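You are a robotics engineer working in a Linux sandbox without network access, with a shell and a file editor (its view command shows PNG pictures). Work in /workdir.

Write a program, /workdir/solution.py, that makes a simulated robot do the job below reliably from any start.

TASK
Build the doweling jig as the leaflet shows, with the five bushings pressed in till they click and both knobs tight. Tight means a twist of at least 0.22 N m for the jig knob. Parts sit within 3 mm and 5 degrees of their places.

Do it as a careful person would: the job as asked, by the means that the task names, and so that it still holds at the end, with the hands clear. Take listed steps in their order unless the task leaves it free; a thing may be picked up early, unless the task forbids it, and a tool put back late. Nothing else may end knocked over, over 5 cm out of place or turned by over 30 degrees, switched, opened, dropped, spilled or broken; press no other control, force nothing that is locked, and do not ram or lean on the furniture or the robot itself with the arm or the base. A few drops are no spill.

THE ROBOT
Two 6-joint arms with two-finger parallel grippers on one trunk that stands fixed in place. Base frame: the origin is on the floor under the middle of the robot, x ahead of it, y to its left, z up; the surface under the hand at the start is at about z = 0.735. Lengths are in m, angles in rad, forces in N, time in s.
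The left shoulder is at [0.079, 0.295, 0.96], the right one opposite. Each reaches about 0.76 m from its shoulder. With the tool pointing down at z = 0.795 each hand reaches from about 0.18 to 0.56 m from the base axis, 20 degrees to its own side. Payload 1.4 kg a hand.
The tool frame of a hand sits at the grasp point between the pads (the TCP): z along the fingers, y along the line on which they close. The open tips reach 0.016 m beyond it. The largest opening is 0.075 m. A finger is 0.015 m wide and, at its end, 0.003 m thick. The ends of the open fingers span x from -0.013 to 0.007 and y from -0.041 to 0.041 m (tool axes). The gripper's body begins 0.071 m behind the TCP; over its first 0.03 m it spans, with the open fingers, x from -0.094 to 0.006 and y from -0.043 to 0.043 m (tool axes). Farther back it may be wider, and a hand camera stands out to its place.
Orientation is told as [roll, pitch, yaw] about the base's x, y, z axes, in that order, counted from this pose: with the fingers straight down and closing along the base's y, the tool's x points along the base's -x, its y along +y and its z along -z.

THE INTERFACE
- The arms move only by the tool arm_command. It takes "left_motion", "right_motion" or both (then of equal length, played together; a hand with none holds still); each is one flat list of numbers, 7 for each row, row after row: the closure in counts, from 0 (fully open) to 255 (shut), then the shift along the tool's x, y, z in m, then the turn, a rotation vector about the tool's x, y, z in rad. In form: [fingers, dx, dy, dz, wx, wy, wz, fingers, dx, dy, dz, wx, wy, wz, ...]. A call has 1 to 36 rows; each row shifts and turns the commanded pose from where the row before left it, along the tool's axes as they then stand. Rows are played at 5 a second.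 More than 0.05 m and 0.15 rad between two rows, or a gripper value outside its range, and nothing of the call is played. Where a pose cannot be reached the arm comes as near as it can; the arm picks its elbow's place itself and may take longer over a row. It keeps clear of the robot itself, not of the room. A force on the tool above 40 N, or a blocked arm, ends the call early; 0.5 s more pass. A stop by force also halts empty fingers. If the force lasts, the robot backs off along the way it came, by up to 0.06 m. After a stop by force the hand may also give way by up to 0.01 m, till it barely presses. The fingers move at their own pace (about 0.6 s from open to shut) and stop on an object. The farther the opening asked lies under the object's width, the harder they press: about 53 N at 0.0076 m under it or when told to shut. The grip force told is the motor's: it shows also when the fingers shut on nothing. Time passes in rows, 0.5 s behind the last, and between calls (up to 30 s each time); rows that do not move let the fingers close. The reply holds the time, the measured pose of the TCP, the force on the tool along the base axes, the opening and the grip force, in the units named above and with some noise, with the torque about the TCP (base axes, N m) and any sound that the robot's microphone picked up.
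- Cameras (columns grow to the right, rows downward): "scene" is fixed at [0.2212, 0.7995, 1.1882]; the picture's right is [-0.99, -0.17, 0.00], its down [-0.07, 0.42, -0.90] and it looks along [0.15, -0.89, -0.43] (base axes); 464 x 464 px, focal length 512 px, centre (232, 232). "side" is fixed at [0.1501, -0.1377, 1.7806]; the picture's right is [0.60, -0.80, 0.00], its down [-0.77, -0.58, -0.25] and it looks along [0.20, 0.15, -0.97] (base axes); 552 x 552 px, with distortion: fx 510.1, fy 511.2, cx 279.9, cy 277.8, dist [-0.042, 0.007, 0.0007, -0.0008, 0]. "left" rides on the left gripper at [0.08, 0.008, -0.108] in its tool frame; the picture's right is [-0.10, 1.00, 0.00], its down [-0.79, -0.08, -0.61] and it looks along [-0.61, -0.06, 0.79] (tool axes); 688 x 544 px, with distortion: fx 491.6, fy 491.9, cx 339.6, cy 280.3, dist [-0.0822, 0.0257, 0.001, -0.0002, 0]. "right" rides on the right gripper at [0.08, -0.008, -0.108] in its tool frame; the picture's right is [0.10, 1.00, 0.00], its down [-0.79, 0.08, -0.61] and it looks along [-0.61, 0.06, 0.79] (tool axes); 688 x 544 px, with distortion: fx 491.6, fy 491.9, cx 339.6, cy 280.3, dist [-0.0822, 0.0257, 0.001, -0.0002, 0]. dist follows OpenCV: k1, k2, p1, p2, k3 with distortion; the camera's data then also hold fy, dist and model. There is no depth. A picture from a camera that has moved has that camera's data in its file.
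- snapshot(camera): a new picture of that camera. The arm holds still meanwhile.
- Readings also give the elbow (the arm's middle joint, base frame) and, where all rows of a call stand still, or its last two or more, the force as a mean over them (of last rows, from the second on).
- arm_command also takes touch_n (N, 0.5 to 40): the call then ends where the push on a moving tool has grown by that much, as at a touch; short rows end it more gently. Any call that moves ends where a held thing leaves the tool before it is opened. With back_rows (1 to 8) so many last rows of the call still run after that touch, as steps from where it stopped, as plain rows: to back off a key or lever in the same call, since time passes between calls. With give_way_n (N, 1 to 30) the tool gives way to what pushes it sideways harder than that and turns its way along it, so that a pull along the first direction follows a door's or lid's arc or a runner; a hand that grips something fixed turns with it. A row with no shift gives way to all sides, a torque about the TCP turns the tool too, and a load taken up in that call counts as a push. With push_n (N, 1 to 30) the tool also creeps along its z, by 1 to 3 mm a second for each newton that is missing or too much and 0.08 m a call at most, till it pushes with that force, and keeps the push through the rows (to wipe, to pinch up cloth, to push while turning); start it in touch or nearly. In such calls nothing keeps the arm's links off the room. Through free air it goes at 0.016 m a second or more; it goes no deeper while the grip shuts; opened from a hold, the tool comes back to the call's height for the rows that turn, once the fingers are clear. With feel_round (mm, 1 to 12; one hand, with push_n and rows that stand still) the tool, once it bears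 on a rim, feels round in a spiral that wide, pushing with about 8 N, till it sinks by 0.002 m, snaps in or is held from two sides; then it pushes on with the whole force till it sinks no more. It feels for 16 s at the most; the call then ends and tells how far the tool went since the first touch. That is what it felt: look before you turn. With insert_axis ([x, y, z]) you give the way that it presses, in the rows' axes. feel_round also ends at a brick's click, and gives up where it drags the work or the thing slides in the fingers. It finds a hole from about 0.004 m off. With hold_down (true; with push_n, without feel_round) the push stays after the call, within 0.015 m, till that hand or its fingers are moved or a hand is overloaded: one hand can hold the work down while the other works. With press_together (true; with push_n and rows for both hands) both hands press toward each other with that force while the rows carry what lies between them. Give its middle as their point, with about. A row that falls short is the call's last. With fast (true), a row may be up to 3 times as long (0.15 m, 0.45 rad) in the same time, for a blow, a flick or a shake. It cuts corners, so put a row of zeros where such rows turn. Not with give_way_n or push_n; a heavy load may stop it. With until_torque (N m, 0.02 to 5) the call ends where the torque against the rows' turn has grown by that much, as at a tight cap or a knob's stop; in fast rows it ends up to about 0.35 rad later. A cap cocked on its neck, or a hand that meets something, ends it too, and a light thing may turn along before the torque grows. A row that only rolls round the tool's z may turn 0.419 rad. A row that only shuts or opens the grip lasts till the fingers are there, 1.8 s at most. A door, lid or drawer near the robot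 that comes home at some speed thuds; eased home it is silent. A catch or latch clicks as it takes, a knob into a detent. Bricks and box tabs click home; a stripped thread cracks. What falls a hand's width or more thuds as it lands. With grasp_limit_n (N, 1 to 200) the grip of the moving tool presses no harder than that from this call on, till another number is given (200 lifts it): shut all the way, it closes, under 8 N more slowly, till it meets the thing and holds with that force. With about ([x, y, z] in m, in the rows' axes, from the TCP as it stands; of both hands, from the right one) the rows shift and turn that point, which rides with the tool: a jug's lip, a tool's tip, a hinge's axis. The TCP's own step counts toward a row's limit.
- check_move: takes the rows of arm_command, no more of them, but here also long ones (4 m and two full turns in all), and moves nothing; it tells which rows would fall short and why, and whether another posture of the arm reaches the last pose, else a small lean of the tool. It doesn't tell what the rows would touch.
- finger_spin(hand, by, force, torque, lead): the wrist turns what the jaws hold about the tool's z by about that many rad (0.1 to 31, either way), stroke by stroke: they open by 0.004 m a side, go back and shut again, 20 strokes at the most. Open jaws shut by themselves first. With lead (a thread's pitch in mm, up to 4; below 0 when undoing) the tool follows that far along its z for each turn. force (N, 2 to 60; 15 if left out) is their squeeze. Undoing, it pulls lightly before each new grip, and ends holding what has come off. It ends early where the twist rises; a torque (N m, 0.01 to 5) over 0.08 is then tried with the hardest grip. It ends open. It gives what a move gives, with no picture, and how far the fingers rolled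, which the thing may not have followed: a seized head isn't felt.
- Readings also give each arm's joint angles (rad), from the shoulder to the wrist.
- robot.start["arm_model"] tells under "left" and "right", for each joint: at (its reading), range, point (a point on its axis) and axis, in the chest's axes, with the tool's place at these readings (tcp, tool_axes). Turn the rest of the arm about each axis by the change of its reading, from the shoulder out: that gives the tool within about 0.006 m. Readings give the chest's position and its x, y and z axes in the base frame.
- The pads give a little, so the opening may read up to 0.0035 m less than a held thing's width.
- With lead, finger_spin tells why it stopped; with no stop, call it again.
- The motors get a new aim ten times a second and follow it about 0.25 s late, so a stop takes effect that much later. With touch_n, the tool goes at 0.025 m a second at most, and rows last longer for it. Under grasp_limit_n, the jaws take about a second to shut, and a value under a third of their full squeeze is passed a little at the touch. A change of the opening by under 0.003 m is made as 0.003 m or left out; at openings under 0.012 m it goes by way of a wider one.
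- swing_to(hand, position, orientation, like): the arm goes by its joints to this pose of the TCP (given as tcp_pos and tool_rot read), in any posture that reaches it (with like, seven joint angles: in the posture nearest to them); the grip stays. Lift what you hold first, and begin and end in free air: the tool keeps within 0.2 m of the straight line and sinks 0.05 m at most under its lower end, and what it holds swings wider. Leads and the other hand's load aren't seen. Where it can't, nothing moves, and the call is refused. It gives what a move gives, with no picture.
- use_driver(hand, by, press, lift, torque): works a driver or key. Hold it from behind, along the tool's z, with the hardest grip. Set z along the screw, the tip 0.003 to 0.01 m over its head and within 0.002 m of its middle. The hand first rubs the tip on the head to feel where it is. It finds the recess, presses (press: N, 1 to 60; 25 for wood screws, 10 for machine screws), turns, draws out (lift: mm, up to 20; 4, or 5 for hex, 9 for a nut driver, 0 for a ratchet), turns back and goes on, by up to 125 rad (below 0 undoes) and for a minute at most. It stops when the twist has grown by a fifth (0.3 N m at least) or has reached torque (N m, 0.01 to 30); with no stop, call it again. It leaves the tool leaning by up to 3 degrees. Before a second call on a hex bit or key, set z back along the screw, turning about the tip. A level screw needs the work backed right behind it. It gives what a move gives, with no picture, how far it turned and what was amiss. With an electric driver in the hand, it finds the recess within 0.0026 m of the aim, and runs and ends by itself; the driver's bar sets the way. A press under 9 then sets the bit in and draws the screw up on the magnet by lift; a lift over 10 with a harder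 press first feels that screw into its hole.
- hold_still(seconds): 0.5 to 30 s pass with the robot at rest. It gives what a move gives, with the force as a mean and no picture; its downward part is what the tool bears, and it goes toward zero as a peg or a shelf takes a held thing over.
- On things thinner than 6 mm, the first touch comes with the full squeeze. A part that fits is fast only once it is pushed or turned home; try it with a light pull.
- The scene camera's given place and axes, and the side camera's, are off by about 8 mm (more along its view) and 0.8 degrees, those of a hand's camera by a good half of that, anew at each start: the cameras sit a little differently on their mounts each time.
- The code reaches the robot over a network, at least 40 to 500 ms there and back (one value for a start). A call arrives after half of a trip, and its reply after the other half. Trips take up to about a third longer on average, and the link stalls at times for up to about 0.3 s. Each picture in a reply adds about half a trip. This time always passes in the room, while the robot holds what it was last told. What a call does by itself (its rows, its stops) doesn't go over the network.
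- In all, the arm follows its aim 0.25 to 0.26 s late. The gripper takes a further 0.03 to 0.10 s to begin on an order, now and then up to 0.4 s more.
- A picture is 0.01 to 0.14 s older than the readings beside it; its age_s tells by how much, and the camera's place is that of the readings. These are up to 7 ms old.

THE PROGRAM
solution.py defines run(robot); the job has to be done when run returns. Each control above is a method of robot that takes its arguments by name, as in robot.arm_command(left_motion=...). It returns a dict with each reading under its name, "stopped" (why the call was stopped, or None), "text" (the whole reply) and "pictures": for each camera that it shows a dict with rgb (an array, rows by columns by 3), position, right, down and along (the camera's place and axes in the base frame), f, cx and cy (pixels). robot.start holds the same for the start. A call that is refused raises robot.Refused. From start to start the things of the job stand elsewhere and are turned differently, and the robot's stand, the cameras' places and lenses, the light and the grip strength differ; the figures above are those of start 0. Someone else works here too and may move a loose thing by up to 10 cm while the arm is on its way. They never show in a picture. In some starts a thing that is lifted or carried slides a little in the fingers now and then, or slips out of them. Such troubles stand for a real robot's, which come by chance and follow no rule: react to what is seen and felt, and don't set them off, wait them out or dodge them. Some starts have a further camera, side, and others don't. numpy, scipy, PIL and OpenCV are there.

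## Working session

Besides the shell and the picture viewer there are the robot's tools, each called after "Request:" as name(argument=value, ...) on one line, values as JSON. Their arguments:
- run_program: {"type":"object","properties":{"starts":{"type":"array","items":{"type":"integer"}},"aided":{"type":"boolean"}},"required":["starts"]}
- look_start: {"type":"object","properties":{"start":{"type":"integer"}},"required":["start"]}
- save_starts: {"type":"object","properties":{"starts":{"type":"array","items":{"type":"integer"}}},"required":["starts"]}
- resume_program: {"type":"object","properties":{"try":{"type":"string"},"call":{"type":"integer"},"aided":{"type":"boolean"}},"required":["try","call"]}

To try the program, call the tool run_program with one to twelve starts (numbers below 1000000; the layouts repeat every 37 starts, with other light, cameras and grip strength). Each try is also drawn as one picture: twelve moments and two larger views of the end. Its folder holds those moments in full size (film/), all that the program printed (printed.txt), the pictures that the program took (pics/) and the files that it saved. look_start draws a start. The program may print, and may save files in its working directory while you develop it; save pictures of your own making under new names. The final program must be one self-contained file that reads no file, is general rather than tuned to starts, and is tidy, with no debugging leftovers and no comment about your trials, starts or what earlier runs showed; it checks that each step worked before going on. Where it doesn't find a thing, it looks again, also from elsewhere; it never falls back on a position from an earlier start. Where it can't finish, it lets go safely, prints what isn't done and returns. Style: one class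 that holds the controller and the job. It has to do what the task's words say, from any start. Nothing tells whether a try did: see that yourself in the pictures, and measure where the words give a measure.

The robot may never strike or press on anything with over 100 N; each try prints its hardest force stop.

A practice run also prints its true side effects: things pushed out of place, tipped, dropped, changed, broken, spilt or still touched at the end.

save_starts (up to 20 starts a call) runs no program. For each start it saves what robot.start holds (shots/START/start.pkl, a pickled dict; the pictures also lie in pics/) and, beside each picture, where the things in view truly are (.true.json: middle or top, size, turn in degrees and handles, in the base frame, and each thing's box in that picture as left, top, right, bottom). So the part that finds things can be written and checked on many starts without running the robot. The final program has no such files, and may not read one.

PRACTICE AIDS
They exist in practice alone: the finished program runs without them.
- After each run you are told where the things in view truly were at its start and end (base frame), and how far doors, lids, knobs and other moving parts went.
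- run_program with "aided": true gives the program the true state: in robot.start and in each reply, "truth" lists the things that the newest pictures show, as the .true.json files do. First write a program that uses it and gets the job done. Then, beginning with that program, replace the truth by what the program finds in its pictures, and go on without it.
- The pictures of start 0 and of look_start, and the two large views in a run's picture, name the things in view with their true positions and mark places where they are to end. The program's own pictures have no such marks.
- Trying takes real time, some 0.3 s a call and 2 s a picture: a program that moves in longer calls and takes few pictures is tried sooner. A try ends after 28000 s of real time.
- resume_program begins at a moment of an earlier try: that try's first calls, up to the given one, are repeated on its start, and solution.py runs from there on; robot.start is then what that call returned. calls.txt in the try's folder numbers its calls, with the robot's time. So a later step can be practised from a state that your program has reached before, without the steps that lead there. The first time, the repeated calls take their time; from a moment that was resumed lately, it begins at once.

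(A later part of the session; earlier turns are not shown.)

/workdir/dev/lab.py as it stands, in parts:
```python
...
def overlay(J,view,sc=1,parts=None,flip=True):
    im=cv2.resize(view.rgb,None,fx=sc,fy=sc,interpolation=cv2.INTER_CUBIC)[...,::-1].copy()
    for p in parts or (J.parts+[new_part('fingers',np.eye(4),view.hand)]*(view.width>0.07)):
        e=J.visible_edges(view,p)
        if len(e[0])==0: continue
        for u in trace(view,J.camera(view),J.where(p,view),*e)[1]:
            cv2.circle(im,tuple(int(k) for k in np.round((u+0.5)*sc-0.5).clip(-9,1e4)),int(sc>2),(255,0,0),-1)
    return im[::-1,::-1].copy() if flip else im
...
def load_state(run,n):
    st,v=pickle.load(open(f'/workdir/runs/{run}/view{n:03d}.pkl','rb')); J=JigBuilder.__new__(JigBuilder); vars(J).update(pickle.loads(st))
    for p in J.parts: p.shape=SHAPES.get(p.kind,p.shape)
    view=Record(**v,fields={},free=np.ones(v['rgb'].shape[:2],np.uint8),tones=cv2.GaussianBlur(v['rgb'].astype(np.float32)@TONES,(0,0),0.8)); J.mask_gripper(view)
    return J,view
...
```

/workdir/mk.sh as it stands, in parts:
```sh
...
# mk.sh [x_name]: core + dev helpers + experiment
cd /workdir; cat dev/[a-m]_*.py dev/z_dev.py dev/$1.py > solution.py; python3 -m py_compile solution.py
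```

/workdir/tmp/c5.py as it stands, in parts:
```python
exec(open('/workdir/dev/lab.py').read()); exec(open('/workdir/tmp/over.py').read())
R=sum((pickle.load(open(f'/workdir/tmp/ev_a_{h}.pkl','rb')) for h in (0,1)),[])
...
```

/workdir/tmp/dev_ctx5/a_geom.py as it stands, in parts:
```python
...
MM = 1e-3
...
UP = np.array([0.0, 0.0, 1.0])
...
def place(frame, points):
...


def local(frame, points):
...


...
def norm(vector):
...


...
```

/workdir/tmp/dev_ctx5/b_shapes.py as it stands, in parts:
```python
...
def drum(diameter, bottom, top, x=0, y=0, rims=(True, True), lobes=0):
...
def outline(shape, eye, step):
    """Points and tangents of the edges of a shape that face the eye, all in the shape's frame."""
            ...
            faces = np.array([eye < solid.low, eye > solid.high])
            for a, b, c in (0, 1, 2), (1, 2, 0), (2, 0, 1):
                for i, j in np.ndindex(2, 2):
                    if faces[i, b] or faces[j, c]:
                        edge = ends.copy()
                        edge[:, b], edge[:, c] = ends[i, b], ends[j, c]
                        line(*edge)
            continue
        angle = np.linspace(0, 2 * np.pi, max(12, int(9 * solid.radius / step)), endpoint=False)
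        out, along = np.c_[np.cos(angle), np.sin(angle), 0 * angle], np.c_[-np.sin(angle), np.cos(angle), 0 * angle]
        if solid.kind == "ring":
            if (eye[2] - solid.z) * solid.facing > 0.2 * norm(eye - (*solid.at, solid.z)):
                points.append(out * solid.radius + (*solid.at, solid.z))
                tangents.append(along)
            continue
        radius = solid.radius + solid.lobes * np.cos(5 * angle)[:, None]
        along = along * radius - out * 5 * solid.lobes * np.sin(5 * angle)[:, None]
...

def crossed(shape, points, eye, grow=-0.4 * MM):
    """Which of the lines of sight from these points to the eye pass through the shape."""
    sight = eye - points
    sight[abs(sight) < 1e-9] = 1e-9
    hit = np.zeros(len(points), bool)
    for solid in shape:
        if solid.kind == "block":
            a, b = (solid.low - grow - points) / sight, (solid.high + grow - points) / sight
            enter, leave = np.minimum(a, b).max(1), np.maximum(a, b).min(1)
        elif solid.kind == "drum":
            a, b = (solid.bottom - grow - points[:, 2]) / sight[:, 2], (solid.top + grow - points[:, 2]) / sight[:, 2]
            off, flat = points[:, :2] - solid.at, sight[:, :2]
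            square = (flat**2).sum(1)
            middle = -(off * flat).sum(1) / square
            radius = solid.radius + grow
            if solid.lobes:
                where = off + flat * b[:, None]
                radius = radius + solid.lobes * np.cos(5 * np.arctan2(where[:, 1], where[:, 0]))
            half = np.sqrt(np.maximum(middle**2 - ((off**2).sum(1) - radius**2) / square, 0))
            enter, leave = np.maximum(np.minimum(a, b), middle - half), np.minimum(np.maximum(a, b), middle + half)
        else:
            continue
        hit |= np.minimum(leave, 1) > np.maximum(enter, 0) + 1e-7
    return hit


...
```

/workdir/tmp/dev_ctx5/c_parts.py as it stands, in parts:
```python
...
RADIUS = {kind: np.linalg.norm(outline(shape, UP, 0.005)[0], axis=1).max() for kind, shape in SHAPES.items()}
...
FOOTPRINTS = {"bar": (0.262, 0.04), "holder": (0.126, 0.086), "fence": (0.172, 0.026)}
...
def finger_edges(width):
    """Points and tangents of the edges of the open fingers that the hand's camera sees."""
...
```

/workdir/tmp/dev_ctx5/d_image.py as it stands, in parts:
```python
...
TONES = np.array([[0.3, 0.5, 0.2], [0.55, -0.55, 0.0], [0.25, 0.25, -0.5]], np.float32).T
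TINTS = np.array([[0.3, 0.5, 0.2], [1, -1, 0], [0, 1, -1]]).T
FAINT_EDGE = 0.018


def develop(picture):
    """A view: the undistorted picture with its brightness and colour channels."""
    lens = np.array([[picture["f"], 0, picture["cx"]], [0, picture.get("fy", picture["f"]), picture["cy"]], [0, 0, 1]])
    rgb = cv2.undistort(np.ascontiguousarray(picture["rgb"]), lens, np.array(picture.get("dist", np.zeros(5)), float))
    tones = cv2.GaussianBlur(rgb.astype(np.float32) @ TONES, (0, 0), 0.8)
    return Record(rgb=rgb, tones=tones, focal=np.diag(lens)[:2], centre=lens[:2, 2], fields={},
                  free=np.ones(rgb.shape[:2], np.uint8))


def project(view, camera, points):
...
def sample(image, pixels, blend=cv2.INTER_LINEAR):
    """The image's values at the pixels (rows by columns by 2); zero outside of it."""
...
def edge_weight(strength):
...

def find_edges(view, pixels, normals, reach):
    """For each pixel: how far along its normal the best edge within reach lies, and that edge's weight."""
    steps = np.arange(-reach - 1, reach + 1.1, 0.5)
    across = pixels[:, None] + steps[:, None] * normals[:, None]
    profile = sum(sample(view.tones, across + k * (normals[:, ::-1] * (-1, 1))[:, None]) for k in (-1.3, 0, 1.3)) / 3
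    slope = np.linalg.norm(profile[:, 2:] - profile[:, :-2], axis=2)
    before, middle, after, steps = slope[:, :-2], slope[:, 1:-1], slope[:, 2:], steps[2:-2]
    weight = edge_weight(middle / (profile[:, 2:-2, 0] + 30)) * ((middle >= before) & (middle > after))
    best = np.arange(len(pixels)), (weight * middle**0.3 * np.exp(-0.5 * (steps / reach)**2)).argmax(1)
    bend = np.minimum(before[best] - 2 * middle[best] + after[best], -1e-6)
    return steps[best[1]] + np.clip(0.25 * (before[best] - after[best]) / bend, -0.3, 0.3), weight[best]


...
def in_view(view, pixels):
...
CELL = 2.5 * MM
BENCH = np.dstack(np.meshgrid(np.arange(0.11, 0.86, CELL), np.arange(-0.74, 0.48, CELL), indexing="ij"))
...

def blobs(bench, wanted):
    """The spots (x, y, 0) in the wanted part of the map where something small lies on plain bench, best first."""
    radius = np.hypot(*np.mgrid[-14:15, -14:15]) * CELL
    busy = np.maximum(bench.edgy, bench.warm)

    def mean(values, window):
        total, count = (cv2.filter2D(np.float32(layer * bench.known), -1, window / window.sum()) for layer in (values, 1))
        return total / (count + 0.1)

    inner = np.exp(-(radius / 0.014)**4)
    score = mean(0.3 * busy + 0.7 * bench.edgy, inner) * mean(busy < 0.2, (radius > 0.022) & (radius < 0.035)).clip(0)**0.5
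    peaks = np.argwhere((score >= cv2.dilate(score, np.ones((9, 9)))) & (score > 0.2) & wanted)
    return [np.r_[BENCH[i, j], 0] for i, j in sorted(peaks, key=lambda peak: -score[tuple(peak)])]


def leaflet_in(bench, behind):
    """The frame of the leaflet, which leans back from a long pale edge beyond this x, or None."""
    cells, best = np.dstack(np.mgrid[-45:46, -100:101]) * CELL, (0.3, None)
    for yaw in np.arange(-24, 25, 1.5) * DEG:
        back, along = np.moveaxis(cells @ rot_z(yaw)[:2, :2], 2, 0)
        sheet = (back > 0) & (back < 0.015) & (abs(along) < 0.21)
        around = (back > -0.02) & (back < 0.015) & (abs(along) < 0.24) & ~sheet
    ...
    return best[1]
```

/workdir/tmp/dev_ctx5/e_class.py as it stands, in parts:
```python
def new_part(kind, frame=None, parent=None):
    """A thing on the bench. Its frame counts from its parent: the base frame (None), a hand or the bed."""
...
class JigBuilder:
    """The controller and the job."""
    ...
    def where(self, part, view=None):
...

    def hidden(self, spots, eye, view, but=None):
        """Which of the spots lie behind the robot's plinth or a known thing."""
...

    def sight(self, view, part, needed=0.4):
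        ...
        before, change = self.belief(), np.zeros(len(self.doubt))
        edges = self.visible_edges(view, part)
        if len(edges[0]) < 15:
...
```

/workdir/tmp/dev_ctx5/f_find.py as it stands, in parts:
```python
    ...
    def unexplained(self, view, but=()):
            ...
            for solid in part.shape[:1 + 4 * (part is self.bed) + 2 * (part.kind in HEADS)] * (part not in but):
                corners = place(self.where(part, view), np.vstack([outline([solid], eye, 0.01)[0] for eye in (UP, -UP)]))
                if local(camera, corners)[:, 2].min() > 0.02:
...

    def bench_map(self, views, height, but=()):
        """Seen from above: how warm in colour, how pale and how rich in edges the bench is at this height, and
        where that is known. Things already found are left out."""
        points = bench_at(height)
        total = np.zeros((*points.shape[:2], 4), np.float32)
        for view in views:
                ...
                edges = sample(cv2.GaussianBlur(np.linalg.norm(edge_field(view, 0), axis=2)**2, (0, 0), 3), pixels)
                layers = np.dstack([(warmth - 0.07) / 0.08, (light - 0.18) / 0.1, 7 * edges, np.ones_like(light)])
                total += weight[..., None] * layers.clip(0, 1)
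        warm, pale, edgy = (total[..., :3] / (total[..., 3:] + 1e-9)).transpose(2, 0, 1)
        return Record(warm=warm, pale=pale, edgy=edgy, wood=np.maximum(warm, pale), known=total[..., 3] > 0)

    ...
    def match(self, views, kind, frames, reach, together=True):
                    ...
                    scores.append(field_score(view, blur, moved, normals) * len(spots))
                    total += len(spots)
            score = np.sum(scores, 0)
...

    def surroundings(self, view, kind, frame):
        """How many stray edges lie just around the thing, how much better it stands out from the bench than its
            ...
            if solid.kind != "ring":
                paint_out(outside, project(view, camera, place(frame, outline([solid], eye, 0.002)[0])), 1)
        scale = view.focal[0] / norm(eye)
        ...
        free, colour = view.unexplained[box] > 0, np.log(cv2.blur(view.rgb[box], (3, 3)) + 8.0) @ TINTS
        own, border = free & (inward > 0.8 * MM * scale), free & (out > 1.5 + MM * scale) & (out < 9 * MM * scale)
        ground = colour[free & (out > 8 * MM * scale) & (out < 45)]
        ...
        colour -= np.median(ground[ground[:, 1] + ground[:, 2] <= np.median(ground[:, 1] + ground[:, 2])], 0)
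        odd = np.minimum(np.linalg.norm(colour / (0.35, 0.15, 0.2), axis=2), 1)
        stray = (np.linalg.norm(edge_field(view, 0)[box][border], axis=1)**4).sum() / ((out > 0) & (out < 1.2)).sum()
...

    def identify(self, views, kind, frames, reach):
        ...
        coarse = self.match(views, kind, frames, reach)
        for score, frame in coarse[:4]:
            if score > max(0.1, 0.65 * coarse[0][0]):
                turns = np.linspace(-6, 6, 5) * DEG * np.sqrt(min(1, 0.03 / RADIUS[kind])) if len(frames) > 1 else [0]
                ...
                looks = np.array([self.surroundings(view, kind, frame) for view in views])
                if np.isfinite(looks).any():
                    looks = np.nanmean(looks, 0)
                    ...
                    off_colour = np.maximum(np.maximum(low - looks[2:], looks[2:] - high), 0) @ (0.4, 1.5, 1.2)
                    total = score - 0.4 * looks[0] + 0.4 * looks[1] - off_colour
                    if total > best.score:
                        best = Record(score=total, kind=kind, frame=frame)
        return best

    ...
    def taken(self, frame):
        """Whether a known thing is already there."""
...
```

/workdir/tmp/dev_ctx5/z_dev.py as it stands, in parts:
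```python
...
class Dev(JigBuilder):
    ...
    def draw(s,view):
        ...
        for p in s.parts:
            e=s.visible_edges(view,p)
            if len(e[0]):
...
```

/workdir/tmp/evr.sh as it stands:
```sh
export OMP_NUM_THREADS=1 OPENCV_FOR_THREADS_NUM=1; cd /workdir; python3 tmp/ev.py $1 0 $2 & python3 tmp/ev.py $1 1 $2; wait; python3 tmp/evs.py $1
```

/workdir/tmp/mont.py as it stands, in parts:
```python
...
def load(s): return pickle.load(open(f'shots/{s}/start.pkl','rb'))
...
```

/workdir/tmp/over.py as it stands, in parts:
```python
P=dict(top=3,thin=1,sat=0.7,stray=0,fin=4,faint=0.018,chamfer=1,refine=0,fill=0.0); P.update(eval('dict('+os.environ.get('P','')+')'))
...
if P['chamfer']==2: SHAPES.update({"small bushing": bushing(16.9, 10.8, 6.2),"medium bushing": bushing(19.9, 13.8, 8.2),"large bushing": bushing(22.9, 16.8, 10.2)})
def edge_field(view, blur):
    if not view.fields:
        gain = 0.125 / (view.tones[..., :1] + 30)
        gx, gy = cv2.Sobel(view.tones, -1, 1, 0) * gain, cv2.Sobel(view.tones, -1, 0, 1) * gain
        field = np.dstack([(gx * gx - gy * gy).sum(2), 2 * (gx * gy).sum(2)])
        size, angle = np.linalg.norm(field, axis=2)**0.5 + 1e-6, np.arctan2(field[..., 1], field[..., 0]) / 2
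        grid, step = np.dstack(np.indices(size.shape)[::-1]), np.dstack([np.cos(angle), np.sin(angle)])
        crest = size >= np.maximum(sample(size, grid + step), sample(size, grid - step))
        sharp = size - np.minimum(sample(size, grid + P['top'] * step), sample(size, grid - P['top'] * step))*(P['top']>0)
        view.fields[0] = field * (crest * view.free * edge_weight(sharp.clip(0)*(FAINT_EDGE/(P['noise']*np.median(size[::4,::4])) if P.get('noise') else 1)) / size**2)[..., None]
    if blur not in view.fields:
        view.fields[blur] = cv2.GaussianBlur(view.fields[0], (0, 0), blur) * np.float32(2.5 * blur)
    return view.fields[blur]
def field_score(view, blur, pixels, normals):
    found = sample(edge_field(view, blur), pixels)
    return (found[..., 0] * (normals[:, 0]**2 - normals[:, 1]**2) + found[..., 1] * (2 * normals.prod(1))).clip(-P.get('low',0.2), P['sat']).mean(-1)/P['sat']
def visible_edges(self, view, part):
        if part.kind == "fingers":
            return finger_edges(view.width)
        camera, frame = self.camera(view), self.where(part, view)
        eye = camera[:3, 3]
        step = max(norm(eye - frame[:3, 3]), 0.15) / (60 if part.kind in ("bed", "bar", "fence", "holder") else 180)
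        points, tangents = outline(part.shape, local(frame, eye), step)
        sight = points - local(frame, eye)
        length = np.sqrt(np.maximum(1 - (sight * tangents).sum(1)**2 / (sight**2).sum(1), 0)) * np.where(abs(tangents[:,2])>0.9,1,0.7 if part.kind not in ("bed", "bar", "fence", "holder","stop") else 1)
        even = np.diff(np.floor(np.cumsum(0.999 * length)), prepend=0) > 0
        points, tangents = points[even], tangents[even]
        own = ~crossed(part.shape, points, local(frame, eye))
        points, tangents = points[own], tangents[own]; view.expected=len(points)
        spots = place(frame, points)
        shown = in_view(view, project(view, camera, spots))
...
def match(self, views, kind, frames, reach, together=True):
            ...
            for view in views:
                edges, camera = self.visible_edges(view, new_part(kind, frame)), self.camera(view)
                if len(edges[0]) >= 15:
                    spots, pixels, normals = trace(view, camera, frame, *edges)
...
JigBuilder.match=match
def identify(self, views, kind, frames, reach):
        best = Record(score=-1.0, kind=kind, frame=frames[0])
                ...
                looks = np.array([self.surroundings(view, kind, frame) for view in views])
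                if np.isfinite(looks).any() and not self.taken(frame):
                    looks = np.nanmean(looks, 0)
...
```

View /workdir/tmp/m.png

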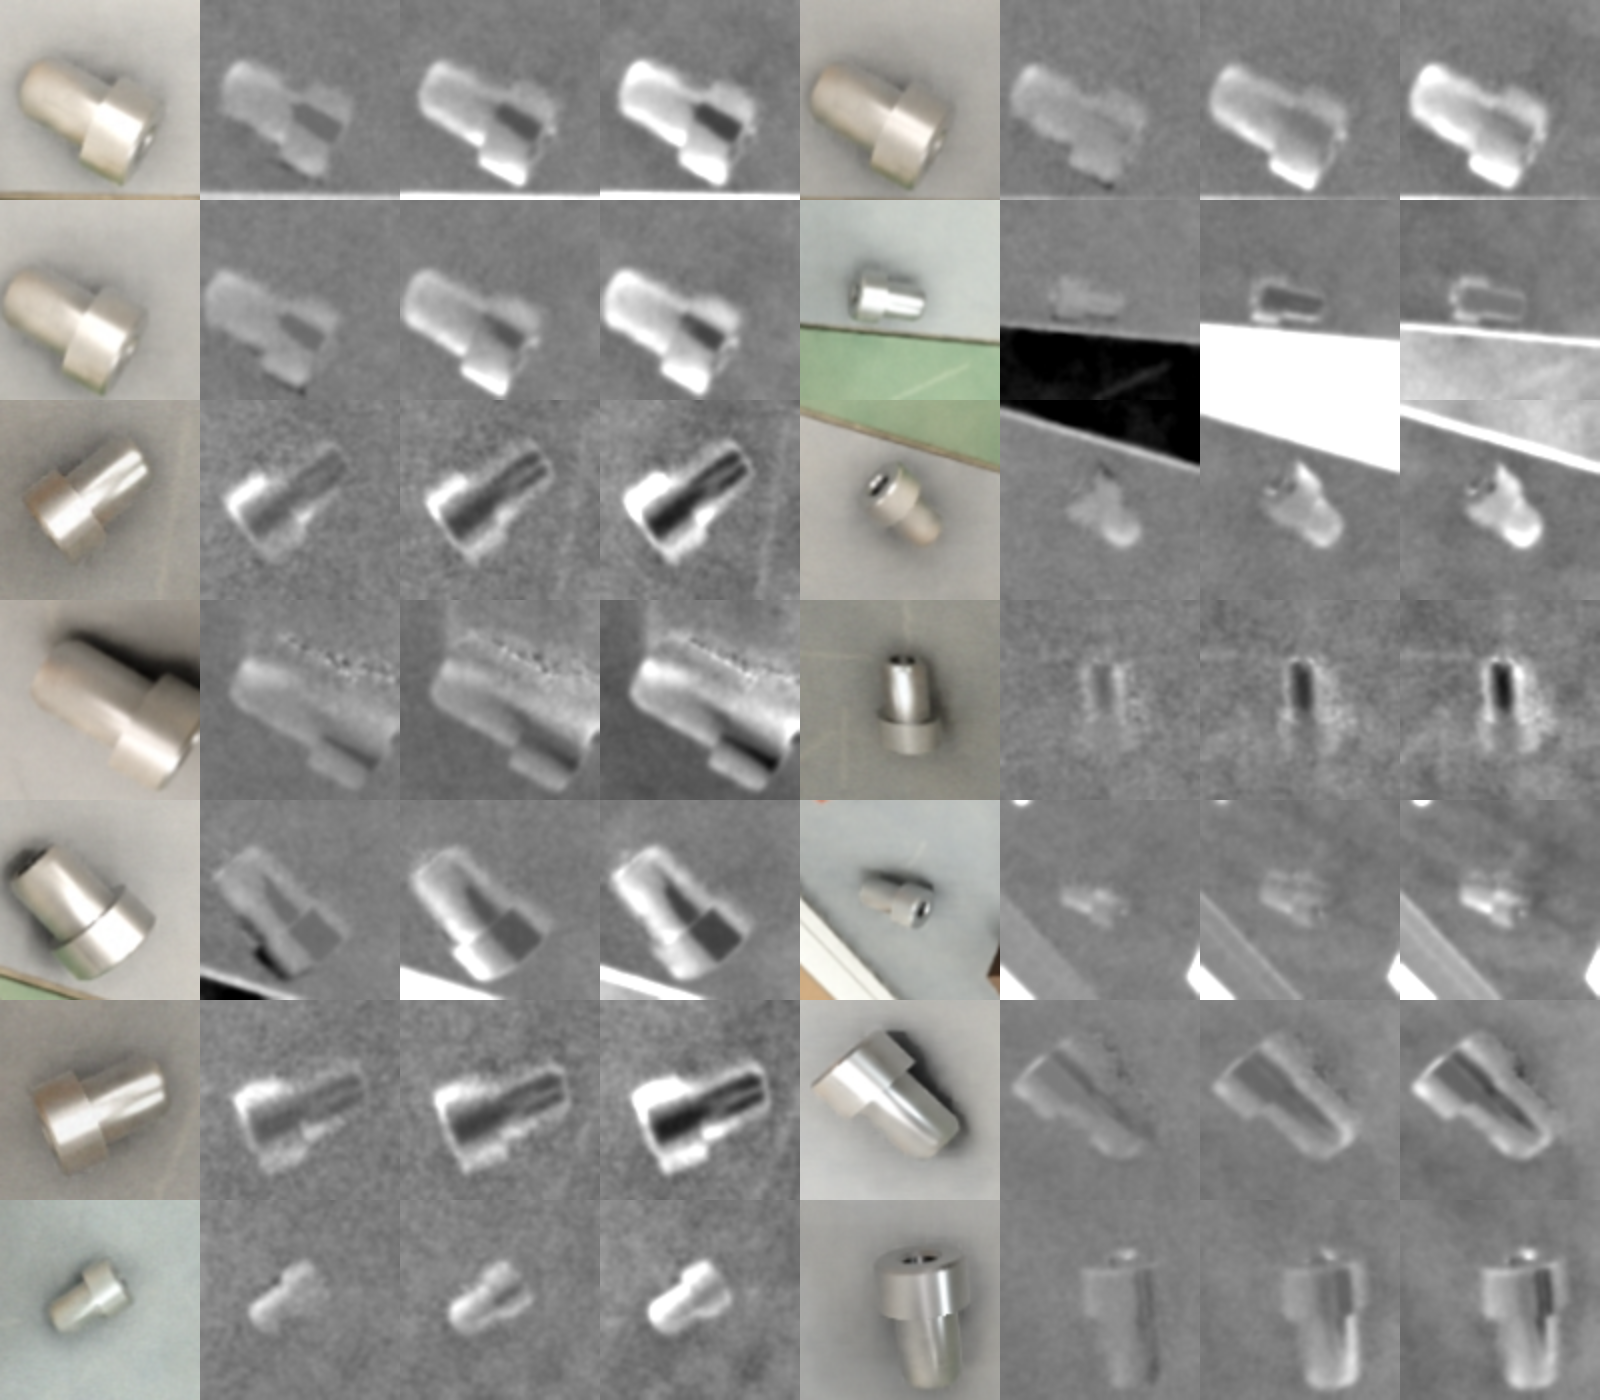

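```bash
cd /workdir && cat >> tmp/over.py <<'E'
_unpack=unpack
def make_tones(rgb):
    rgb=rgb.astype(np.float32); grey=np.median(rgb[::8,::8],(0,1))
    return cv2.GaussianBlur(rgb*(grey.mean()/grey) @ (TONES*np.float32([1,P.get('G',1),P.get('G',1)])),(0,0),P.get('sig',0.8))
def unpack(item):
    J,V,L=_unpack(item)
    for v in V: v.tones=make_tones(v.rgb)
    return J,V,L
import inspect
src=open('/workdir/dev/f_find.py').read(); a=src.index('    def surroundings'); b=src.index('    def identify')
exec('class _X:\n'+src[a:b].replace('(0.35, 0.15, 0.2)',"(P.get('ol',0.35),P.get('oc',0.15),1.3*P.get('oc',0.15))").replace('out < 9 * MM',"out < P.get('ring',9) * MM"))
JigBuilder.surroundings=_X.surroundings
E
P="G=3" bash tmp/evr.sh a sm,me; P="G=3,oc=0.05,ring=6" bash tmp/evr.sh b sm,me; P="G=5,oc=0.035,ol=0.6,ring=6,faint=0.022" bash tmp/evr.sh c sm,me
```

```text
time 90
time 98
survey small  n 26 badyaw 0 lost 0 pos [0.46 0.55 0.67 0.77] neg [0.43 0.25 0.22] other [0.22 0.21]
survey medium n 26 badyaw 0 lost 0 pos [0.27 0.31 0.43 0.5 ] neg [0.37 0.35 0.27] other [0.31 0.27]
close  small  n 34 badyaw 1 lost 0 pos [0.38 0.47 0.54 0.71] neg [0.49 0.44 0.36] other [0.3  0.19]
close  medium n 41 badyaw 1 lost 0 pos [0.21 0.23 0.4  0.48] neg [0.3  0.3  0.25] other [0.25 0.24]
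time 76
time 86
survey small  n 26 badyaw 0 lost 0 pos [0.49 0.52 0.63 0.71] neg [0.32 0.24 0.23] other [0.24 0.2 ]
survey medium n 26 badyaw 0 lost 0 pos [0.36 0.4  0.43 0.51] neg [0.38 0.33 0.32] other [0.29 0.27]
close  small  n 34 badyaw 1 lost 0 pos [0.41 0.55 0.63 0.7 ] neg [0.48 0.37 0.32] other [0.26 0.2 ]
close  medium n 41 badyaw 1 lost 0 pos [0.27 0.4  0.44 0.5 ] neg [0.35 0.29 0.25] other [0.29 0.27]
time 79
time 84
survey small  n 26 badyaw 0 lost 0 pos [0.47 0.53 0.66 0.72] neg [0.32 0.27 0.25] other [0.28 0.28]
survey medium n 26 badyaw 0 lost 0 pos [0.38 0.45 0.47 0.52] neg [0.37 0.32 0.29] other [0.29 0.28]
close  small  n 34 badyaw 1 lost 0 pos [0.41 0.56 0.65 0.72] neg [0.47 0.38 0.29] other [0.28 0.22]
close  medium n 41 badyaw 0 lost 0 pos [0.39 0.45 0.48 0.52] neg [0.33 0.31 0.26] other [0.31 0.28]
```

```bash
cd /workdir && B="G=5,oc=0.035,ol=0.6,faint=0.022"; P="$B,ring=4.5,ws=0.3,fin=6" bash tmp/evr.sh a sm,me; P="$B,ring=6,chamfer=2,fin=6,low=0.05" bash tmp/evr.sh b sm,me;  P="$B,ring=6,top=2,fin=6" bash tmp/evr.sh d sm,me
```

```text
time 74
time 81
survey small  n 26 badyaw 0 lost 0 pos [0.49 0.54 0.64 0.69] neg [0.33 0.28 0.26] other [0.3  0.27]
survey medium n 26 badyaw 0 lost 0 pos [0.39 0.45 0.48 0.52] neg [0.38 0.35 0.3 ] other [0.3  0.29]
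close  small  n 34 badyaw 1 lost 0 pos [0.46 0.6  0.67 0.73] neg [0.47 0.38 0.33] other [0.28 0.23]
close  medium n 41 badyaw 0 lost 0 pos [0.4  0.46 0.49 0.53] neg [0.33 0.33 0.3 ] other [0.34 0.31]
time 122
time 123
survey small  n 26 badyaw 0 lost 0 pos [0.51 0.55 0.68 0.72] neg [0.36 0.31 0.28] other [0.3  0.25]
survey medium n 26 badyaw 0 lost 0 pos [0.38 0.44 0.46 0.52] neg [0.39 0.33 0.28] other [0.3 0.3]
close  small  n 34 badyaw 0 lost 0 pos [0.5  0.58 0.63 0.7 ] neg [0.45 0.45 0.36] other [0.27 0.25]
close  medium n 41 badyaw 0 lost 0 pos [0.43 0.44 0.48 0.52] neg [0.38 0.31 0.26] other [0.3  0.27]
time 98
time 120
survey small  n 26 badyaw 0 lost 0 pos [0.47 0.53 0.65 0.72] neg [0.28 0.26 0.25] other [0.31 0.27]
survey medium n 26 badyaw 0 lost 0 pos [0.38 0.45 0.46 0.51] neg [0.38 0.31 0.28] other [0.29 0.28]
close  small  n 34 badyaw 1 lost 0 pos [0.42 0.57 0.66 0.72] neg [0.47 0.38 0.3 ] other [0.27 0.23]
close  medium n 41 badyaw 0 lost 0 pos [0.39 0.45 0.48 0.53] neg [0.34 0.32 0.26] other [0.3  0.28]
```

```bash
cd /workdir && B="G=5,oc=0.035,ol=0.6,faint=0.022"; P="$B,ring=5,ws=0.3,fin=5" bash tmp/evr.sh all
```

```text
time 311Traceback (most recent call last):
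  File "/workdir/tmp/ev.py", line 17, in <module>
    r=J.identify(views,k,laid_out(way,spot),0.011)
  File "<string>", line 81, in identify
  File "<string>", line 9, in surroundings
  File "sol", line 551, in paint_out
cv2.error: OpenCV(4.12.0) /io/opencv/modules/imgproc/src/drawing.cpp:2404: error: (-215:Assertion failed) points.checkVector(2, CV_32S) >= 0 in function 'fillConvexPoly'

Traceback (most recent call last):
  File "/workdir/tmp/evs.py", line 3, in <module>
    R=sum((pickle.load(open(f'/workdir/tmp/ev_{sys.argv[1]}_{h}.pkl','rb')) for h in (0,1)),[])
  File "/workdir/tmp/evs.py", line 3, in <genexpr>
    R=sum((pickle.load(open(f'/workdir/tmp/ev_{sys.argv[1]}_{h}.pkl','rb')) for h in (0,1)),[])
                       ~~~~^^^^^^^^^^^^^^^^^^^^^^^^^^^^^^^^^^^^^^^^^^^^^^^
FileNotFoundError: [Errno 2] No such file or directory: '/workdir/tmp/ev_all_1.pkl'
```

```bash
cd /workdir && python3 - <<'E'
import re
def sub(f,a,b,c=1):
    s=open(f).read(); assert a in s,(f,a); open(f,'w').write(s.replace(a,b) if c==0 else s.replace(a,b,c))
sub('dev/b_shapes.py','max(12, int(9 * solid.radius / step))','max(12, int(7 * solid.radius / step))')
sub('dev/b_shapes.py','''def crossed(''','''def edges_from(shape, eye, step):
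    """The part of the outline that the shape itself does not hide, evenly spaced as the eye sees it."""
    points, tangents = outline(shape, eye, step)
    lengths = np.linalg.norm(np.cross(points - eye, tangents), axis=1) / np.linalg.norm(points - eye, axis=1)
    kept = (np.diff(np.floor(np.cumsum(lengths)), prepend=0) > 0) & ~crossed(shape, points, eye)
    return points[kept], tangents[kept]


def corners_of(solid):
    """Points whose hull is a block or a drum."""
    if solid.kind == "block":
        return np.array(list(product(*zip(solid.low, solid.high))))
    angle = np.arange(20) * np.pi / 10
    rim = solid.at + (solid.radius + solid.lobes * np.cos(5 * angle))[:, None] * np.c_[np.cos(angle), np.sin(angle)]
    return np.c_[np.tile(rim, (2, 1)), np.repeat((solid.bottom, solid.top), len(rim))]


def crossed(''')
sub('dev/d_image.py','''FAINT_EDGE = 0.018
''','''VIVID = np.float32([1, 5, 5])
FAINT_EDGE = 0.02
''')
sub('dev/d_image.py','''    tones = cv2.GaussianBlur(rgb.astype(np.float32) @ TONES, (0, 0), 0.8)
''','''    grey = np.median(rgb[::8, ::8], (0, 1)) + 1
    tones = cv2.GaussianBlur(np.float32(rgb * (grey.mean() / grey)) @ TONES, (0, 0), 0.8)
''')
s=open('dev/d_image.py').read(); a=s.index('def edge_field'); b=s.index('def find_edges')
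open('dev/d_image.py','w').write(s[:a]+'''def edge_field(view, blur):
    """Sharp edges as vectors at twice the angle of their normal, spread by blur pixels. Colour counts for more than
    brightness: it tells steel from the bench, and shadows have none."""
    if not view.fields:
        gain = 0.125 * VIVID / (view.tones[..., :1] + 30)
        gx, gy = cv2.Sobel(view.tones, -1, 1, 0) * gain, cv2.Sobel(view.tones, -1, 0, 1) * gain
        field = np.dstack([(gx * gx - gy * gy).sum(2), 2 * (gx * gy).sum(2)])
        size, angle = np.linalg.norm(field, axis=2)**0.5 + 1e-6, np.arctan2(field[..., 1], field[..., 0]) / 2
        grid, step = np.dstack(np.indices(size.shape)[::-1]), np.dstack([np.cos(angle), np.sin(angle)])
        beside = np.array([sample(size, grid + away * step) for away in (-1, 1, -3, 3)])
        sharp = (size - beside[2:].min(0)).clip(0) * (size >= beside[:2].max(0))
        view.fields[0] = field * (view.free * edge_weight(sharp) / size**2)[..., None]
    if blur not in view.fields:
        view.fields[blur] = cv2.GaussianBlur(view.fields[0], (0, 0), blur) * np.float32(3.5 * blur)
    return view.fields[blur]


def field_score(view, blur, pixels, normals):
    """For each row of pixels: how well they lie on edges that have these normals."""
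    found = sample(edge_field(view, blur), pixels)
    return (found[..., 0] * (normals[:, 0]**2 - normals[:, 1]**2) + found[..., 1] * 2 * normals.prod(1)).clip(-0.2, 1).mean(-1)


'''+s[b:])
s=open('dev/e_class.py').read(); a=s.index('    def visible_edges'); b=s.index('    def hidden')
open('dev/e_class.py','w').write(s[:a]+'''    def visible_edges(self, view, part):
        """The part's edge points and tangents that nothing known hides, in its own frame, and their share of all."""
        if part.kind == "fingers":
            return *finger_edges(view.width), 1.0
        camera, frame = self.camera(view), self.where(part, view)
        eye = camera[:3, 3]
        step = max(norm(eye - frame[:3, 3]), 0.15) / (70 if RADIUS[part.kind] > 0.05 else 180)
        points, tangents = edges_from(part.shape, local(frame, eye), step)
        spots = place(frame, points)
        shown = in_view(view, project(view, camera, spots))
        shown[shown] = ~self.hidden(spots[shown], eye, view, part)
        return points[shown], tangents[shown], shown.mean()

'''+s[b:])
sub('dev/e_class.py','edges = self.visible_edges(view, part)','*edges, _ = self.visible_edges(view, part)',0)
sub('dev/f_find.py','''                edges, camera = self.visible_edges(view, new_part(kind, frame)), self.camera(view)
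''','''                (*edges, shown), camera = self.visible_edges(view, new_part(kind, frame)), self.camera(view)
''')
sub('dev/f_find.py','total += len(spots)','total += len(spots) * (1 if kind in FOOTPRINTS else max(1, 0.8 / shown))')
sub('dev/f_find.py','''np.vstack([outline([solid], eye, 0.01)[0] for eye in (UP, -UP)]))''','corners_of(solid))')
sub('dev/f_find.py','''outline([solid], eye, 0.002)[0]''','corners_of(solid)')
sub('dev/f_find.py','out < 9 * MM','out < 1.5 + 5 * MM')
sub('dev/f_find.py','(0.35, 0.15, 0.2)','(0.6, 0.035, 0.045)')
sub('dev/f_find.py','''coarse[:4]:
            if score > max(0.1, 0.65 * coarse[0][0]):''','''coarse[:6]:
            if score > max(0.12, coarse[0][0] - 0.15):''')
sub('dev/f_find.py','if np.isfinite(looks).any():','if np.isfinite(looks).any() and not self.taken(frame):')
sub('dev/f_find.py','score - 0.4 * looks[0]','score - 0.3 * looks[0]')
sub('dev/f_find.py','best = Record(score=total, kind=kind, frame=frame)','best = Record(score=total, kind=kind, frame=frame, feat=np.r_[score,0,off_colour,looks])')
sub('dev/z_dev.py','e=s.visible_edges(view,p)','e=s.visible_edges(view,p)[:2]')
sub('dev/lab.py','e=J.visible_edges(view,p)','e=J.visible_edges(view,p)[:2]')
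sub('dev/lab.py',"tones=cv2.GaussianBlur(v['rgb'].astype(np.float32)@TONES,(0,0),0.8)","tones=develop(dict(rgb=v['rgb'],f=500,cx=0,cy=0)).tones",0)
E
mv tmp/over.py tmp/over1.py; bash tmp/evr.sh all
```

```text
time 327
time 354
survey stop   n 13 badyaw 0 lost 0 pos [0.79 0.8  0.82 0.9 ] neg [0.34 0.32 0.04] other [0.1  0.09]
survey spacer n 26 badyaw 0 lost 0 pos [0.76 0.91 0.96 1.03] neg [-0.06 -0.09 -0.09] other [-0.01 -0.01]
survey washer n 26 badyaw 0 lost 0 pos [0.7  0.74 0.84 0.91] neg [0.19 0.15 0.13] other [0.48 0.46]
survey knob   n 26 badyaw 0 lost 0 pos [0.59 0.83 0.93 0.99] neg [0.23 0.22 0.18] other [0.39 0.38]
survey small  n 26 badyaw 0 lost 0 pos [0.49 0.52 0.64 0.72] neg [0.3  0.29 0.27] other [0.3 0.3]
survey medium n 26 badyaw 0 lost 0 pos [0.37 0.45 0.47 0.53] neg [0.37 0.34 0.32] other [0.4  0.39]
survey large  n 13 badyaw 0 lost 0 pos [0.8  0.8  0.84 0.97] neg [ 0.18  0.13 -0.06] other [0.31 0.29]
close  stop   n 6 badyaw 0 lost 1 pos [-0.58 -0.22  0.87  0.92] neg [0.39 0.32 0.18] other [0.04 0.01]
close  spacer n 26 badyaw 0 lost 0 pos [0.7  0.77 0.87 0.96] neg [ 0.3  -0.01 -0.05] other [-0.03 -0.21]
close  washer n 10 badyaw 0 lost 0 pos [0.59 0.68 0.79 0.87] neg [0.22 0.21 0.12] other [0.64 0.54]
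close  knob   n 12 badyaw 0 lost 0 pos [0.7  0.74 0.84 0.92] neg [0.37 0.35 0.27] other [0.55 0.39]
close  small  n 34 badyaw 2 lost 0 pos [0.41 0.57 0.65 0.72] neg [0.44 0.4  0.34] other [0.31 0.27]
close  medium n 41 badyaw 0 lost 0 pos [0.39 0.46 0.5  0.55] neg [0.44 0.41 0.32] other [0.42 0.37]
close  large  n 11 badyaw 0 lost 0 pos [0.79 0.79 0.82 0.86] neg [0.23 0.21 0.12] other [0.3  0.25]
```

```bash
cd /workdir && python3 tmp/evv.py all 'pos and (score<.5 and kind[0]!="m" or score<.44) or label=="-" and score>.34 or not pos and score>.5'
```

```text
(no output)
```

View /workdir/tmp/m.png

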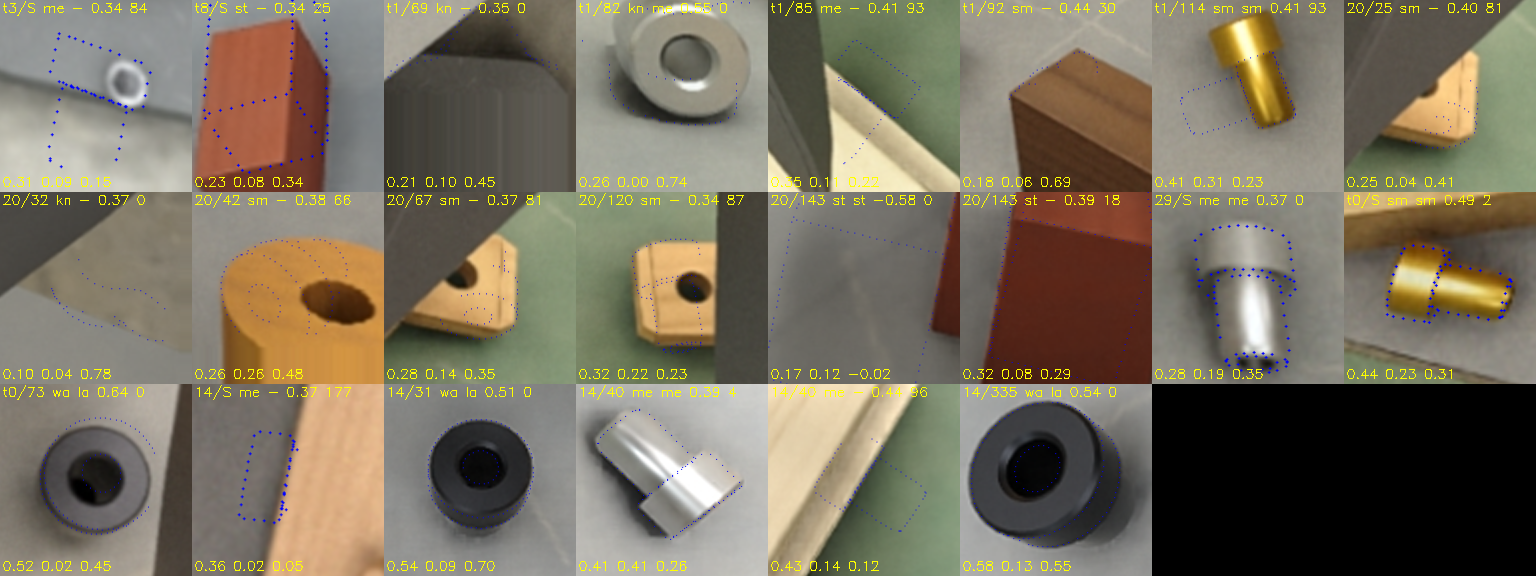

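```bash
cd /workdir && python3 - <<'E'
def sub(f,a,b,c=1):
    s=open(f).read(); assert a in s,(f,a); open(f,'w').write(s.replace(a,b) if c==0 else s.replace(a,b,c))
sub('dev/b_shapes.py','''    points, tangents = outline(shape, eye, step)
    lengths = np.linalg.norm(np.cross(points - eye, tangents), axis=1) / np.linalg.norm(points - eye, axis=1)
    kept = (np.diff(np.floor(np.cumsum(lengths)), prepend=0) > 0) & ~crossed(shape, points, eye)
    return points[kept], tangents[kept]
''','''    points, tangents = outline(shape, eye, step)
    kept = np.flatnonzero(~crossed(shape, points, eye))
    sights = (points[kept] - eye) / np.linalg.norm(points[kept] - eye, axis=1, keepdims=True)
    crowd = np.exp((sights @ sights.T - 1) / (0.45 * step / norm(eye))**2).sum(1)
    kept = kept[np.diff(np.floor(np.cumsum(np.minimum(1.2 / crowd, 1))), prepend=0) > 0]
    return points[kept], tangents[kept]
''')
E
bash tmp/evr.sh a sm,me; python3 tmp/evv.py a 'pos and (score<.5 and kind[0]!="m" or score<.46) or label=="-" and score>.3'
```

```text
time 67
time 87
survey small  n 26 badyaw 0 lost 0 pos [0.59 0.62 0.69 0.74] neg [0.3  0.29 0.27] other [0.32 0.31]
survey medium n 26 badyaw 0 lost 0 pos [0.39 0.45 0.51 0.55] neg [0.27 0.27 0.21] other [0.3  0.21]
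close  small  n 34 badyaw 0 lost 0 pos [0.54 0.64 0.7  0.73] neg [0.44 0.39 0.32] other [0.24 0.22]
close  medium n 41 badyaw 0 lost 0 pos [0.44 0.48 0.51 0.55] neg [0.32 0.32 0.25] other [0.25 0.24]
```

View /workdir/tmp/m.png

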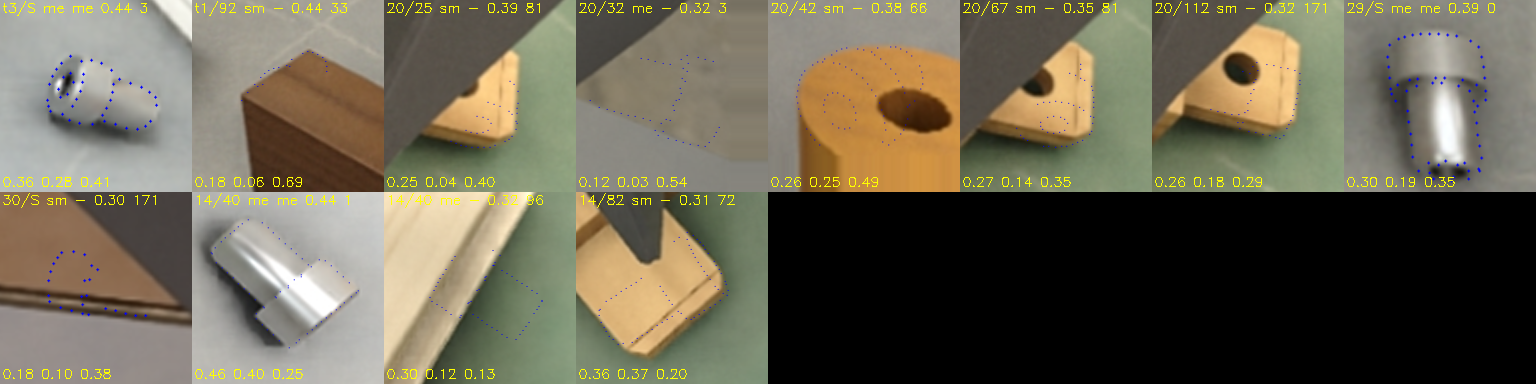

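```bash
cd /workdir && export OMP_NUM_THREADS=1 && (python3 tmp/ev.py all 0; python3 tmp/ev.py all 1) > /dev/null 2>&1 &
cd /workdir && export OMP_NUM_THREADS=1 && cat > tmp/b1.py <<'E'
exec(open('/workdir/dev/lab.py').read())
out=[]
for f in sorted(glob.glob('/workdir/tmp/data/*.pkl')):
    J,V,L=unpack(pickle.load(open(f,'rb'))[0])
    wanted=(abs(BENCH-J.bed.frame[:2,3])<(0.4,0.56)).all(2)&(BENCH[...,0]<0.78)
    M={h:vars(J.bench_map(V,h/1000)) for h in (8,20)}
    out.append((f[-13:-4],M,wanted,[l for l in L if l[1]!='-']))
    for h in 8,20:
        B=blobs(Record(**M[h]),wanted); r=[]
        for p,k,_,_ in out[-1][3]:
            d=[norm(b-p) for b in B]; i=int(np.argmin(d)); r.append(f"{k[:2]}{i if d[i]<.013 else '?%d@%d'%(d[i]*1000,i)}")
        print(f[-8:-4],h,len(B),' '.join(r),flush=True)
pickle.dump(out,open('/workdir/tmp/maps.pkl','wb'))
E
python3 tmp/b1.py
```

```text
rt13 8 69 st?16@20 sp42 wa7 sp33 wa6 sm5 me0 la1 me3 sm2 kn10 kn12
rt13 20 60 st?17@23 sp26 wa28 sp?19@14 wa7 sm5 me1 la0 me4 sm3 kn?13@8 kn?19@19
rt17 8 79 st?14@28 sp17 wa20 sp18 wa4 sm3 me0 la1 me2 sm8 kn15 kn9
rt17 20 69 st?16@23 sp20 wa24 sp?16@9 wa3 sm7 me2 la1 me0 sm36 kn12 kn10
rt27 8 68 st33 sp25 wa3 sp31 wa4 sm5 me0 la1 me9 sm2 kn15 kn12
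rt27 20 74 st42 sp23 wa?14@2 sp?19@62 wa?14@3 sm7 me?17@1 la0 me18 sm5 kn12 kn?20@16
rt29 8 95 st?15@20 sp27 wa5 sp43 wa10 sm1 me0 la4 me3 sm2 kn25 kn47
rt29 20 89 st?16@18 sp21 wa4 sp33 wa60 sm3 me7 la0 me1 sm2 kn24 kn34
art3 8 64 st?18@15 sp18 wa4 sp26 wa7 sm1 me3 la?13@5 me2 sm0 kn19 kn16
art3 20 57 st?22@18 sp10 wa8 sp21 wa12 sm3 me2 la0 me4 sm1 kn?14@22 kn?18@16
rt30 8 67 st?13@31 sp34 wa11 sp29 wa4 sm3 me1 la?14@2 me0 sm9 kn18 kn8
rt30 20 68 st?16@24 sp40 wa16 sp19 wa2 sm7 me8 la0 me1 sm17 kn?14@21 kn?16@6
rt35 8 80 st?16@30 sp18 wa4 sp24 wa5 sm6 me0 la1 me2 sm3 kn22 kn17
rt35 20 69 st33 sp24 wa3 sp16 wa30 sm14 me1 la0 me2 sm12 kn?14@18 kn19
rt36 8 96 st?15@20 sp33 wa2 sp34 wa6 sm12 me0 la8 me1 sm4 kn17 kn?13@29
rt36 20 89 st?17@27 sp?16@23 wa3 sp?15@13 wa11 sm24 me4 la1 me0 sm12 kn?15@18 kn?17@32
art8 8 70 st?15@24 sp37 wa12 sp16 wa3 sm6 me13 la0 me1 sm2 kn42 kn?13@19
art8 20 65 st?18@26 sp36 wa13 sp14 wa8 sm6 me15 la0 me1 sm?13@10 kn30 kn?15@28
art0 8 66 st?18@11 sp9 wa7 sp13 wa5 sm4 me3 la2 me1 sm0 kn6 kn16
art0 20 65 st?18@7 sp5 wa19 sp10 wa8 sm4 me2 la0 me1 sm3 kn?20@13 kn?16@26
art1 8 82 st?15@16 sp25 wa5 sp22 wa6 sm4 me2 la1 me3 sm0 kn24 kn14
art1 20 71 st?16@17 sp25 wa4 sp15 wa13 sm10 me?13@1 la0 me3 sm2 kn23 kn?14@12
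rt14 8 88 st?15@15 sp39 wa7 sp?19@42 wa10 sm3 me2 la1 me0 sm4 kn17 kn19
rt14 20 81 st?18@17 sp23 wa5 sp?19@48 wa12 sm2 me3 la0 me1 sm8 kn?18@15 kn?16@18
rt20 8 62 st?17@28 sp27 wa7 sp19 wa5 sm3 me6 la2 me0 sm1 kn26 kn?14@34
rt20 20 54 st?15@19 sp?15@37 wa9 sp22 wa10 sm3 me8 la0 me1 sm2 kn?13@23 kn?18@25
```

```bash
cd /workdir && export OMP_NUM_THREADS=1 && python3 - <<'E'
def sub(f,a,b,c=1):
    s=open(f).read(); assert a in s,(f,a); open(f,'w').write(s.replace(a,b) if c==0 else s.replace(a,b,c))
sub('dev/f_find.py','np.zeros((*points.shape[:2], 4), np.float32)','np.zeros((*points.shape[:2], 5), np.float32)')
sub('dev/f_find.py','(light - 0.18) / 0.1, 7 * edges,','(light - 0.18) / 0.1, (-light - 0.25) / 0.2, 7 * edges,')
sub('dev/f_find.py','''        warm, pale, edgy = (total[..., :3] / (total[..., 3:] + 1e-9)).transpose(2, 0, 1)
        return Record(warm=warm, pale=pale, edgy=edgy, wood=np.maximum(warm, pale), known=total[..., 3] > 0)''','''        warm, pale, dark, edgy = (total[..., :4] / (total[..., 4:] + 1e-9)).transpose(2, 0, 1)
        return Record(wood=np.maximum(warm, pale), solid=np.maximum(warm, dark), pale=pale, edgy=edgy, known=total[..., 4] > 0)''')
sub('dev/f_find.py','''how warm in colour, how pale and how rich in edges the bench is at this height, and
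        where that is known.''','''how much the bench at this height looks like wood or any solid thing, how pale and how rich
        in edges it is, and where that is known.''')
s=open('dev/d_image.py').read(); a=s.index('def blobs'); b=s.index('def leaflet_in')
open('dev/d_image.py','w').write(s[:a]+'''def blobs(bench, wanted):
    """The spots (x, y, 0) in the wanted part of the map where something small lies on plain bench, best first."""
    radius = np.hypot(*np.mgrid[-20:21, -20:21]) * CELL

    def mean(values, window):
        total, count = (cv2.filter2D(np.float32(layer * bench.known), -1, window / window.sum()) for layer in (values, 1))
        return total / (count + 0.1)

    def lone(values, size, near, far):
        plain = np.maximum(bench.edgy, bench.solid) < 0.25
        return mean(values, np.exp(-(radius / size)**4)) * mean(plain, (radius > near) & (radius < far)).clip(0)**0.5

    score = np.maximum(lone(0.2 * bench.solid + 0.8 * bench.edgy, 0.014, 0.022, 0.035), 0.8 * lone(bench.solid, 0.02, 0.036, 0.05))
    peaks = np.argwhere((score >= cv2.dilate(score, np.ones((11, 11)))) & (score > 0.2) & wanted)
    return [np.r_[BENCH[i, j], 0] for i, j in sorted(peaks, key=lambda peak: -score[tuple(peak)])]


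'''+s[b:])
E
sed -i 's/for h in (8,20)}/for h in (8,12)}/; s/for h in 8,20:/for h in 8,12:/' tmp/b1.py; python3 tmp/b1.py
```

```text
rt13 8 57 st5 sp16 wa15 sp8 wa14 sm4 me2 la0 me7 sm1 kn10 kn17
rt13 12 57 st5 sp14 wa18 sp8 wa15 sm4 me3 la0 me11 sm1 kn9 kn?14@19
rt17 8 59 st8 sp7 wa27 sp6 wa14 sm2 me3 la0 me9 sm15 kn11 kn1
rt17 12 61 st8 sp5 wa27 sp7 wa15 sm3 me6 la0 me10 sm17 kn12 kn1
rt27 8 56 st3 sp15 wa8 sp18 wa10 sm4 me2 la0 me17 sm1 kn14 kn12
rt27 12 60 st1 sp15 wa10 sp17 wa11 sm4 me3 la0 me18 sm2 kn14 kn13
rt29 8 84 st2 sp6 wa17 sp7 wa20 sm0 me5 la3 me8 sm1 kn22 kn4
rt29 12 82 st2 sp4 wa16 sp6 wa37 sm1 me9 la3 me7 sm0 kn21 kn5
art3 8 58 st1 sp3 wa11 sp6 wa15 sm2 me9 la4 me5 sm0 kn16 kn10
art3 12 56 st0 sp4 wa12 sp5 wa15 sm2 me9 la3 me7 sm1 kn17 kn10
rt30 8 54 st1 sp19 wa21 sp15 wa14 sm3 me4 la?14@0 me5 sm11 kn22 kn2
rt30 12 55 st1 sp19 wa23 sp16 wa14 sm3 me10 la0 me7 sm13 kn21 kn2
rt35 8 80 st2 sp3 wa15 sp7 wa14 sm11 me1 la0 me4 sm6 kn22 kn10
rt35 12 75 st1 sp2 wa13 sp5 wa18 sm12 me3 la0 me8 sm9 kn20 kn11
rt36 8 91 st3 sp2 wa14 sp6 wa18 sm15 me0 la1 me5 sm4 kn8 kn17
rt36 12 86 st4 sp2 wa14 sp3 wa21 sm18 me0 la1 me6 sm8 kn9 kn17
art8 8 68 st1 sp9 wa24 sp4 wa11 sm7 me15 la0 me2 sm3 kn41 kn13
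art8 12 65 st1 sp9 wa24 sp2 wa12 sm8 me21 la0 me4 sm5 kn38 kn14
art0 8 64 st2 sp6 wa14 sp7 wa13 sm3 me5 la1 me4 sm0 kn9 kn8
art0 12 69 st2 sp4 wa16 sp7 wa13 sm5 me6 la0 me3 sm1 kn?13@9 kn8
art1 8 69 st3 sp8 wa12 sp7 wa15 sm6 me4 la0 me5 sm1 kn23 kn2
art1 12 69 st3 sp8 wa12 sp6 wa15 sm7 me4 la0 me5 sm1 kn24 kn2
rt14 8 81 st2 sp6 wa11 sp19 wa24 sm1 me7 la0 me4 sm3 kn12 kn5
rt14 12 76 st1 sp6 wa13 sp17 wa25 sm2 me8 la0 me4 sm3 kn?15@20 kn5
rt20 8 59 st2 sp9 wa16 sp5 wa8 sm4 me12 la1 me3 sm0 kn25 kn6
rt20 12 55 st2 sp8 wa16 sp4 wa10 sm5 me15 la0 me3 sm1 kn26 kn6
```

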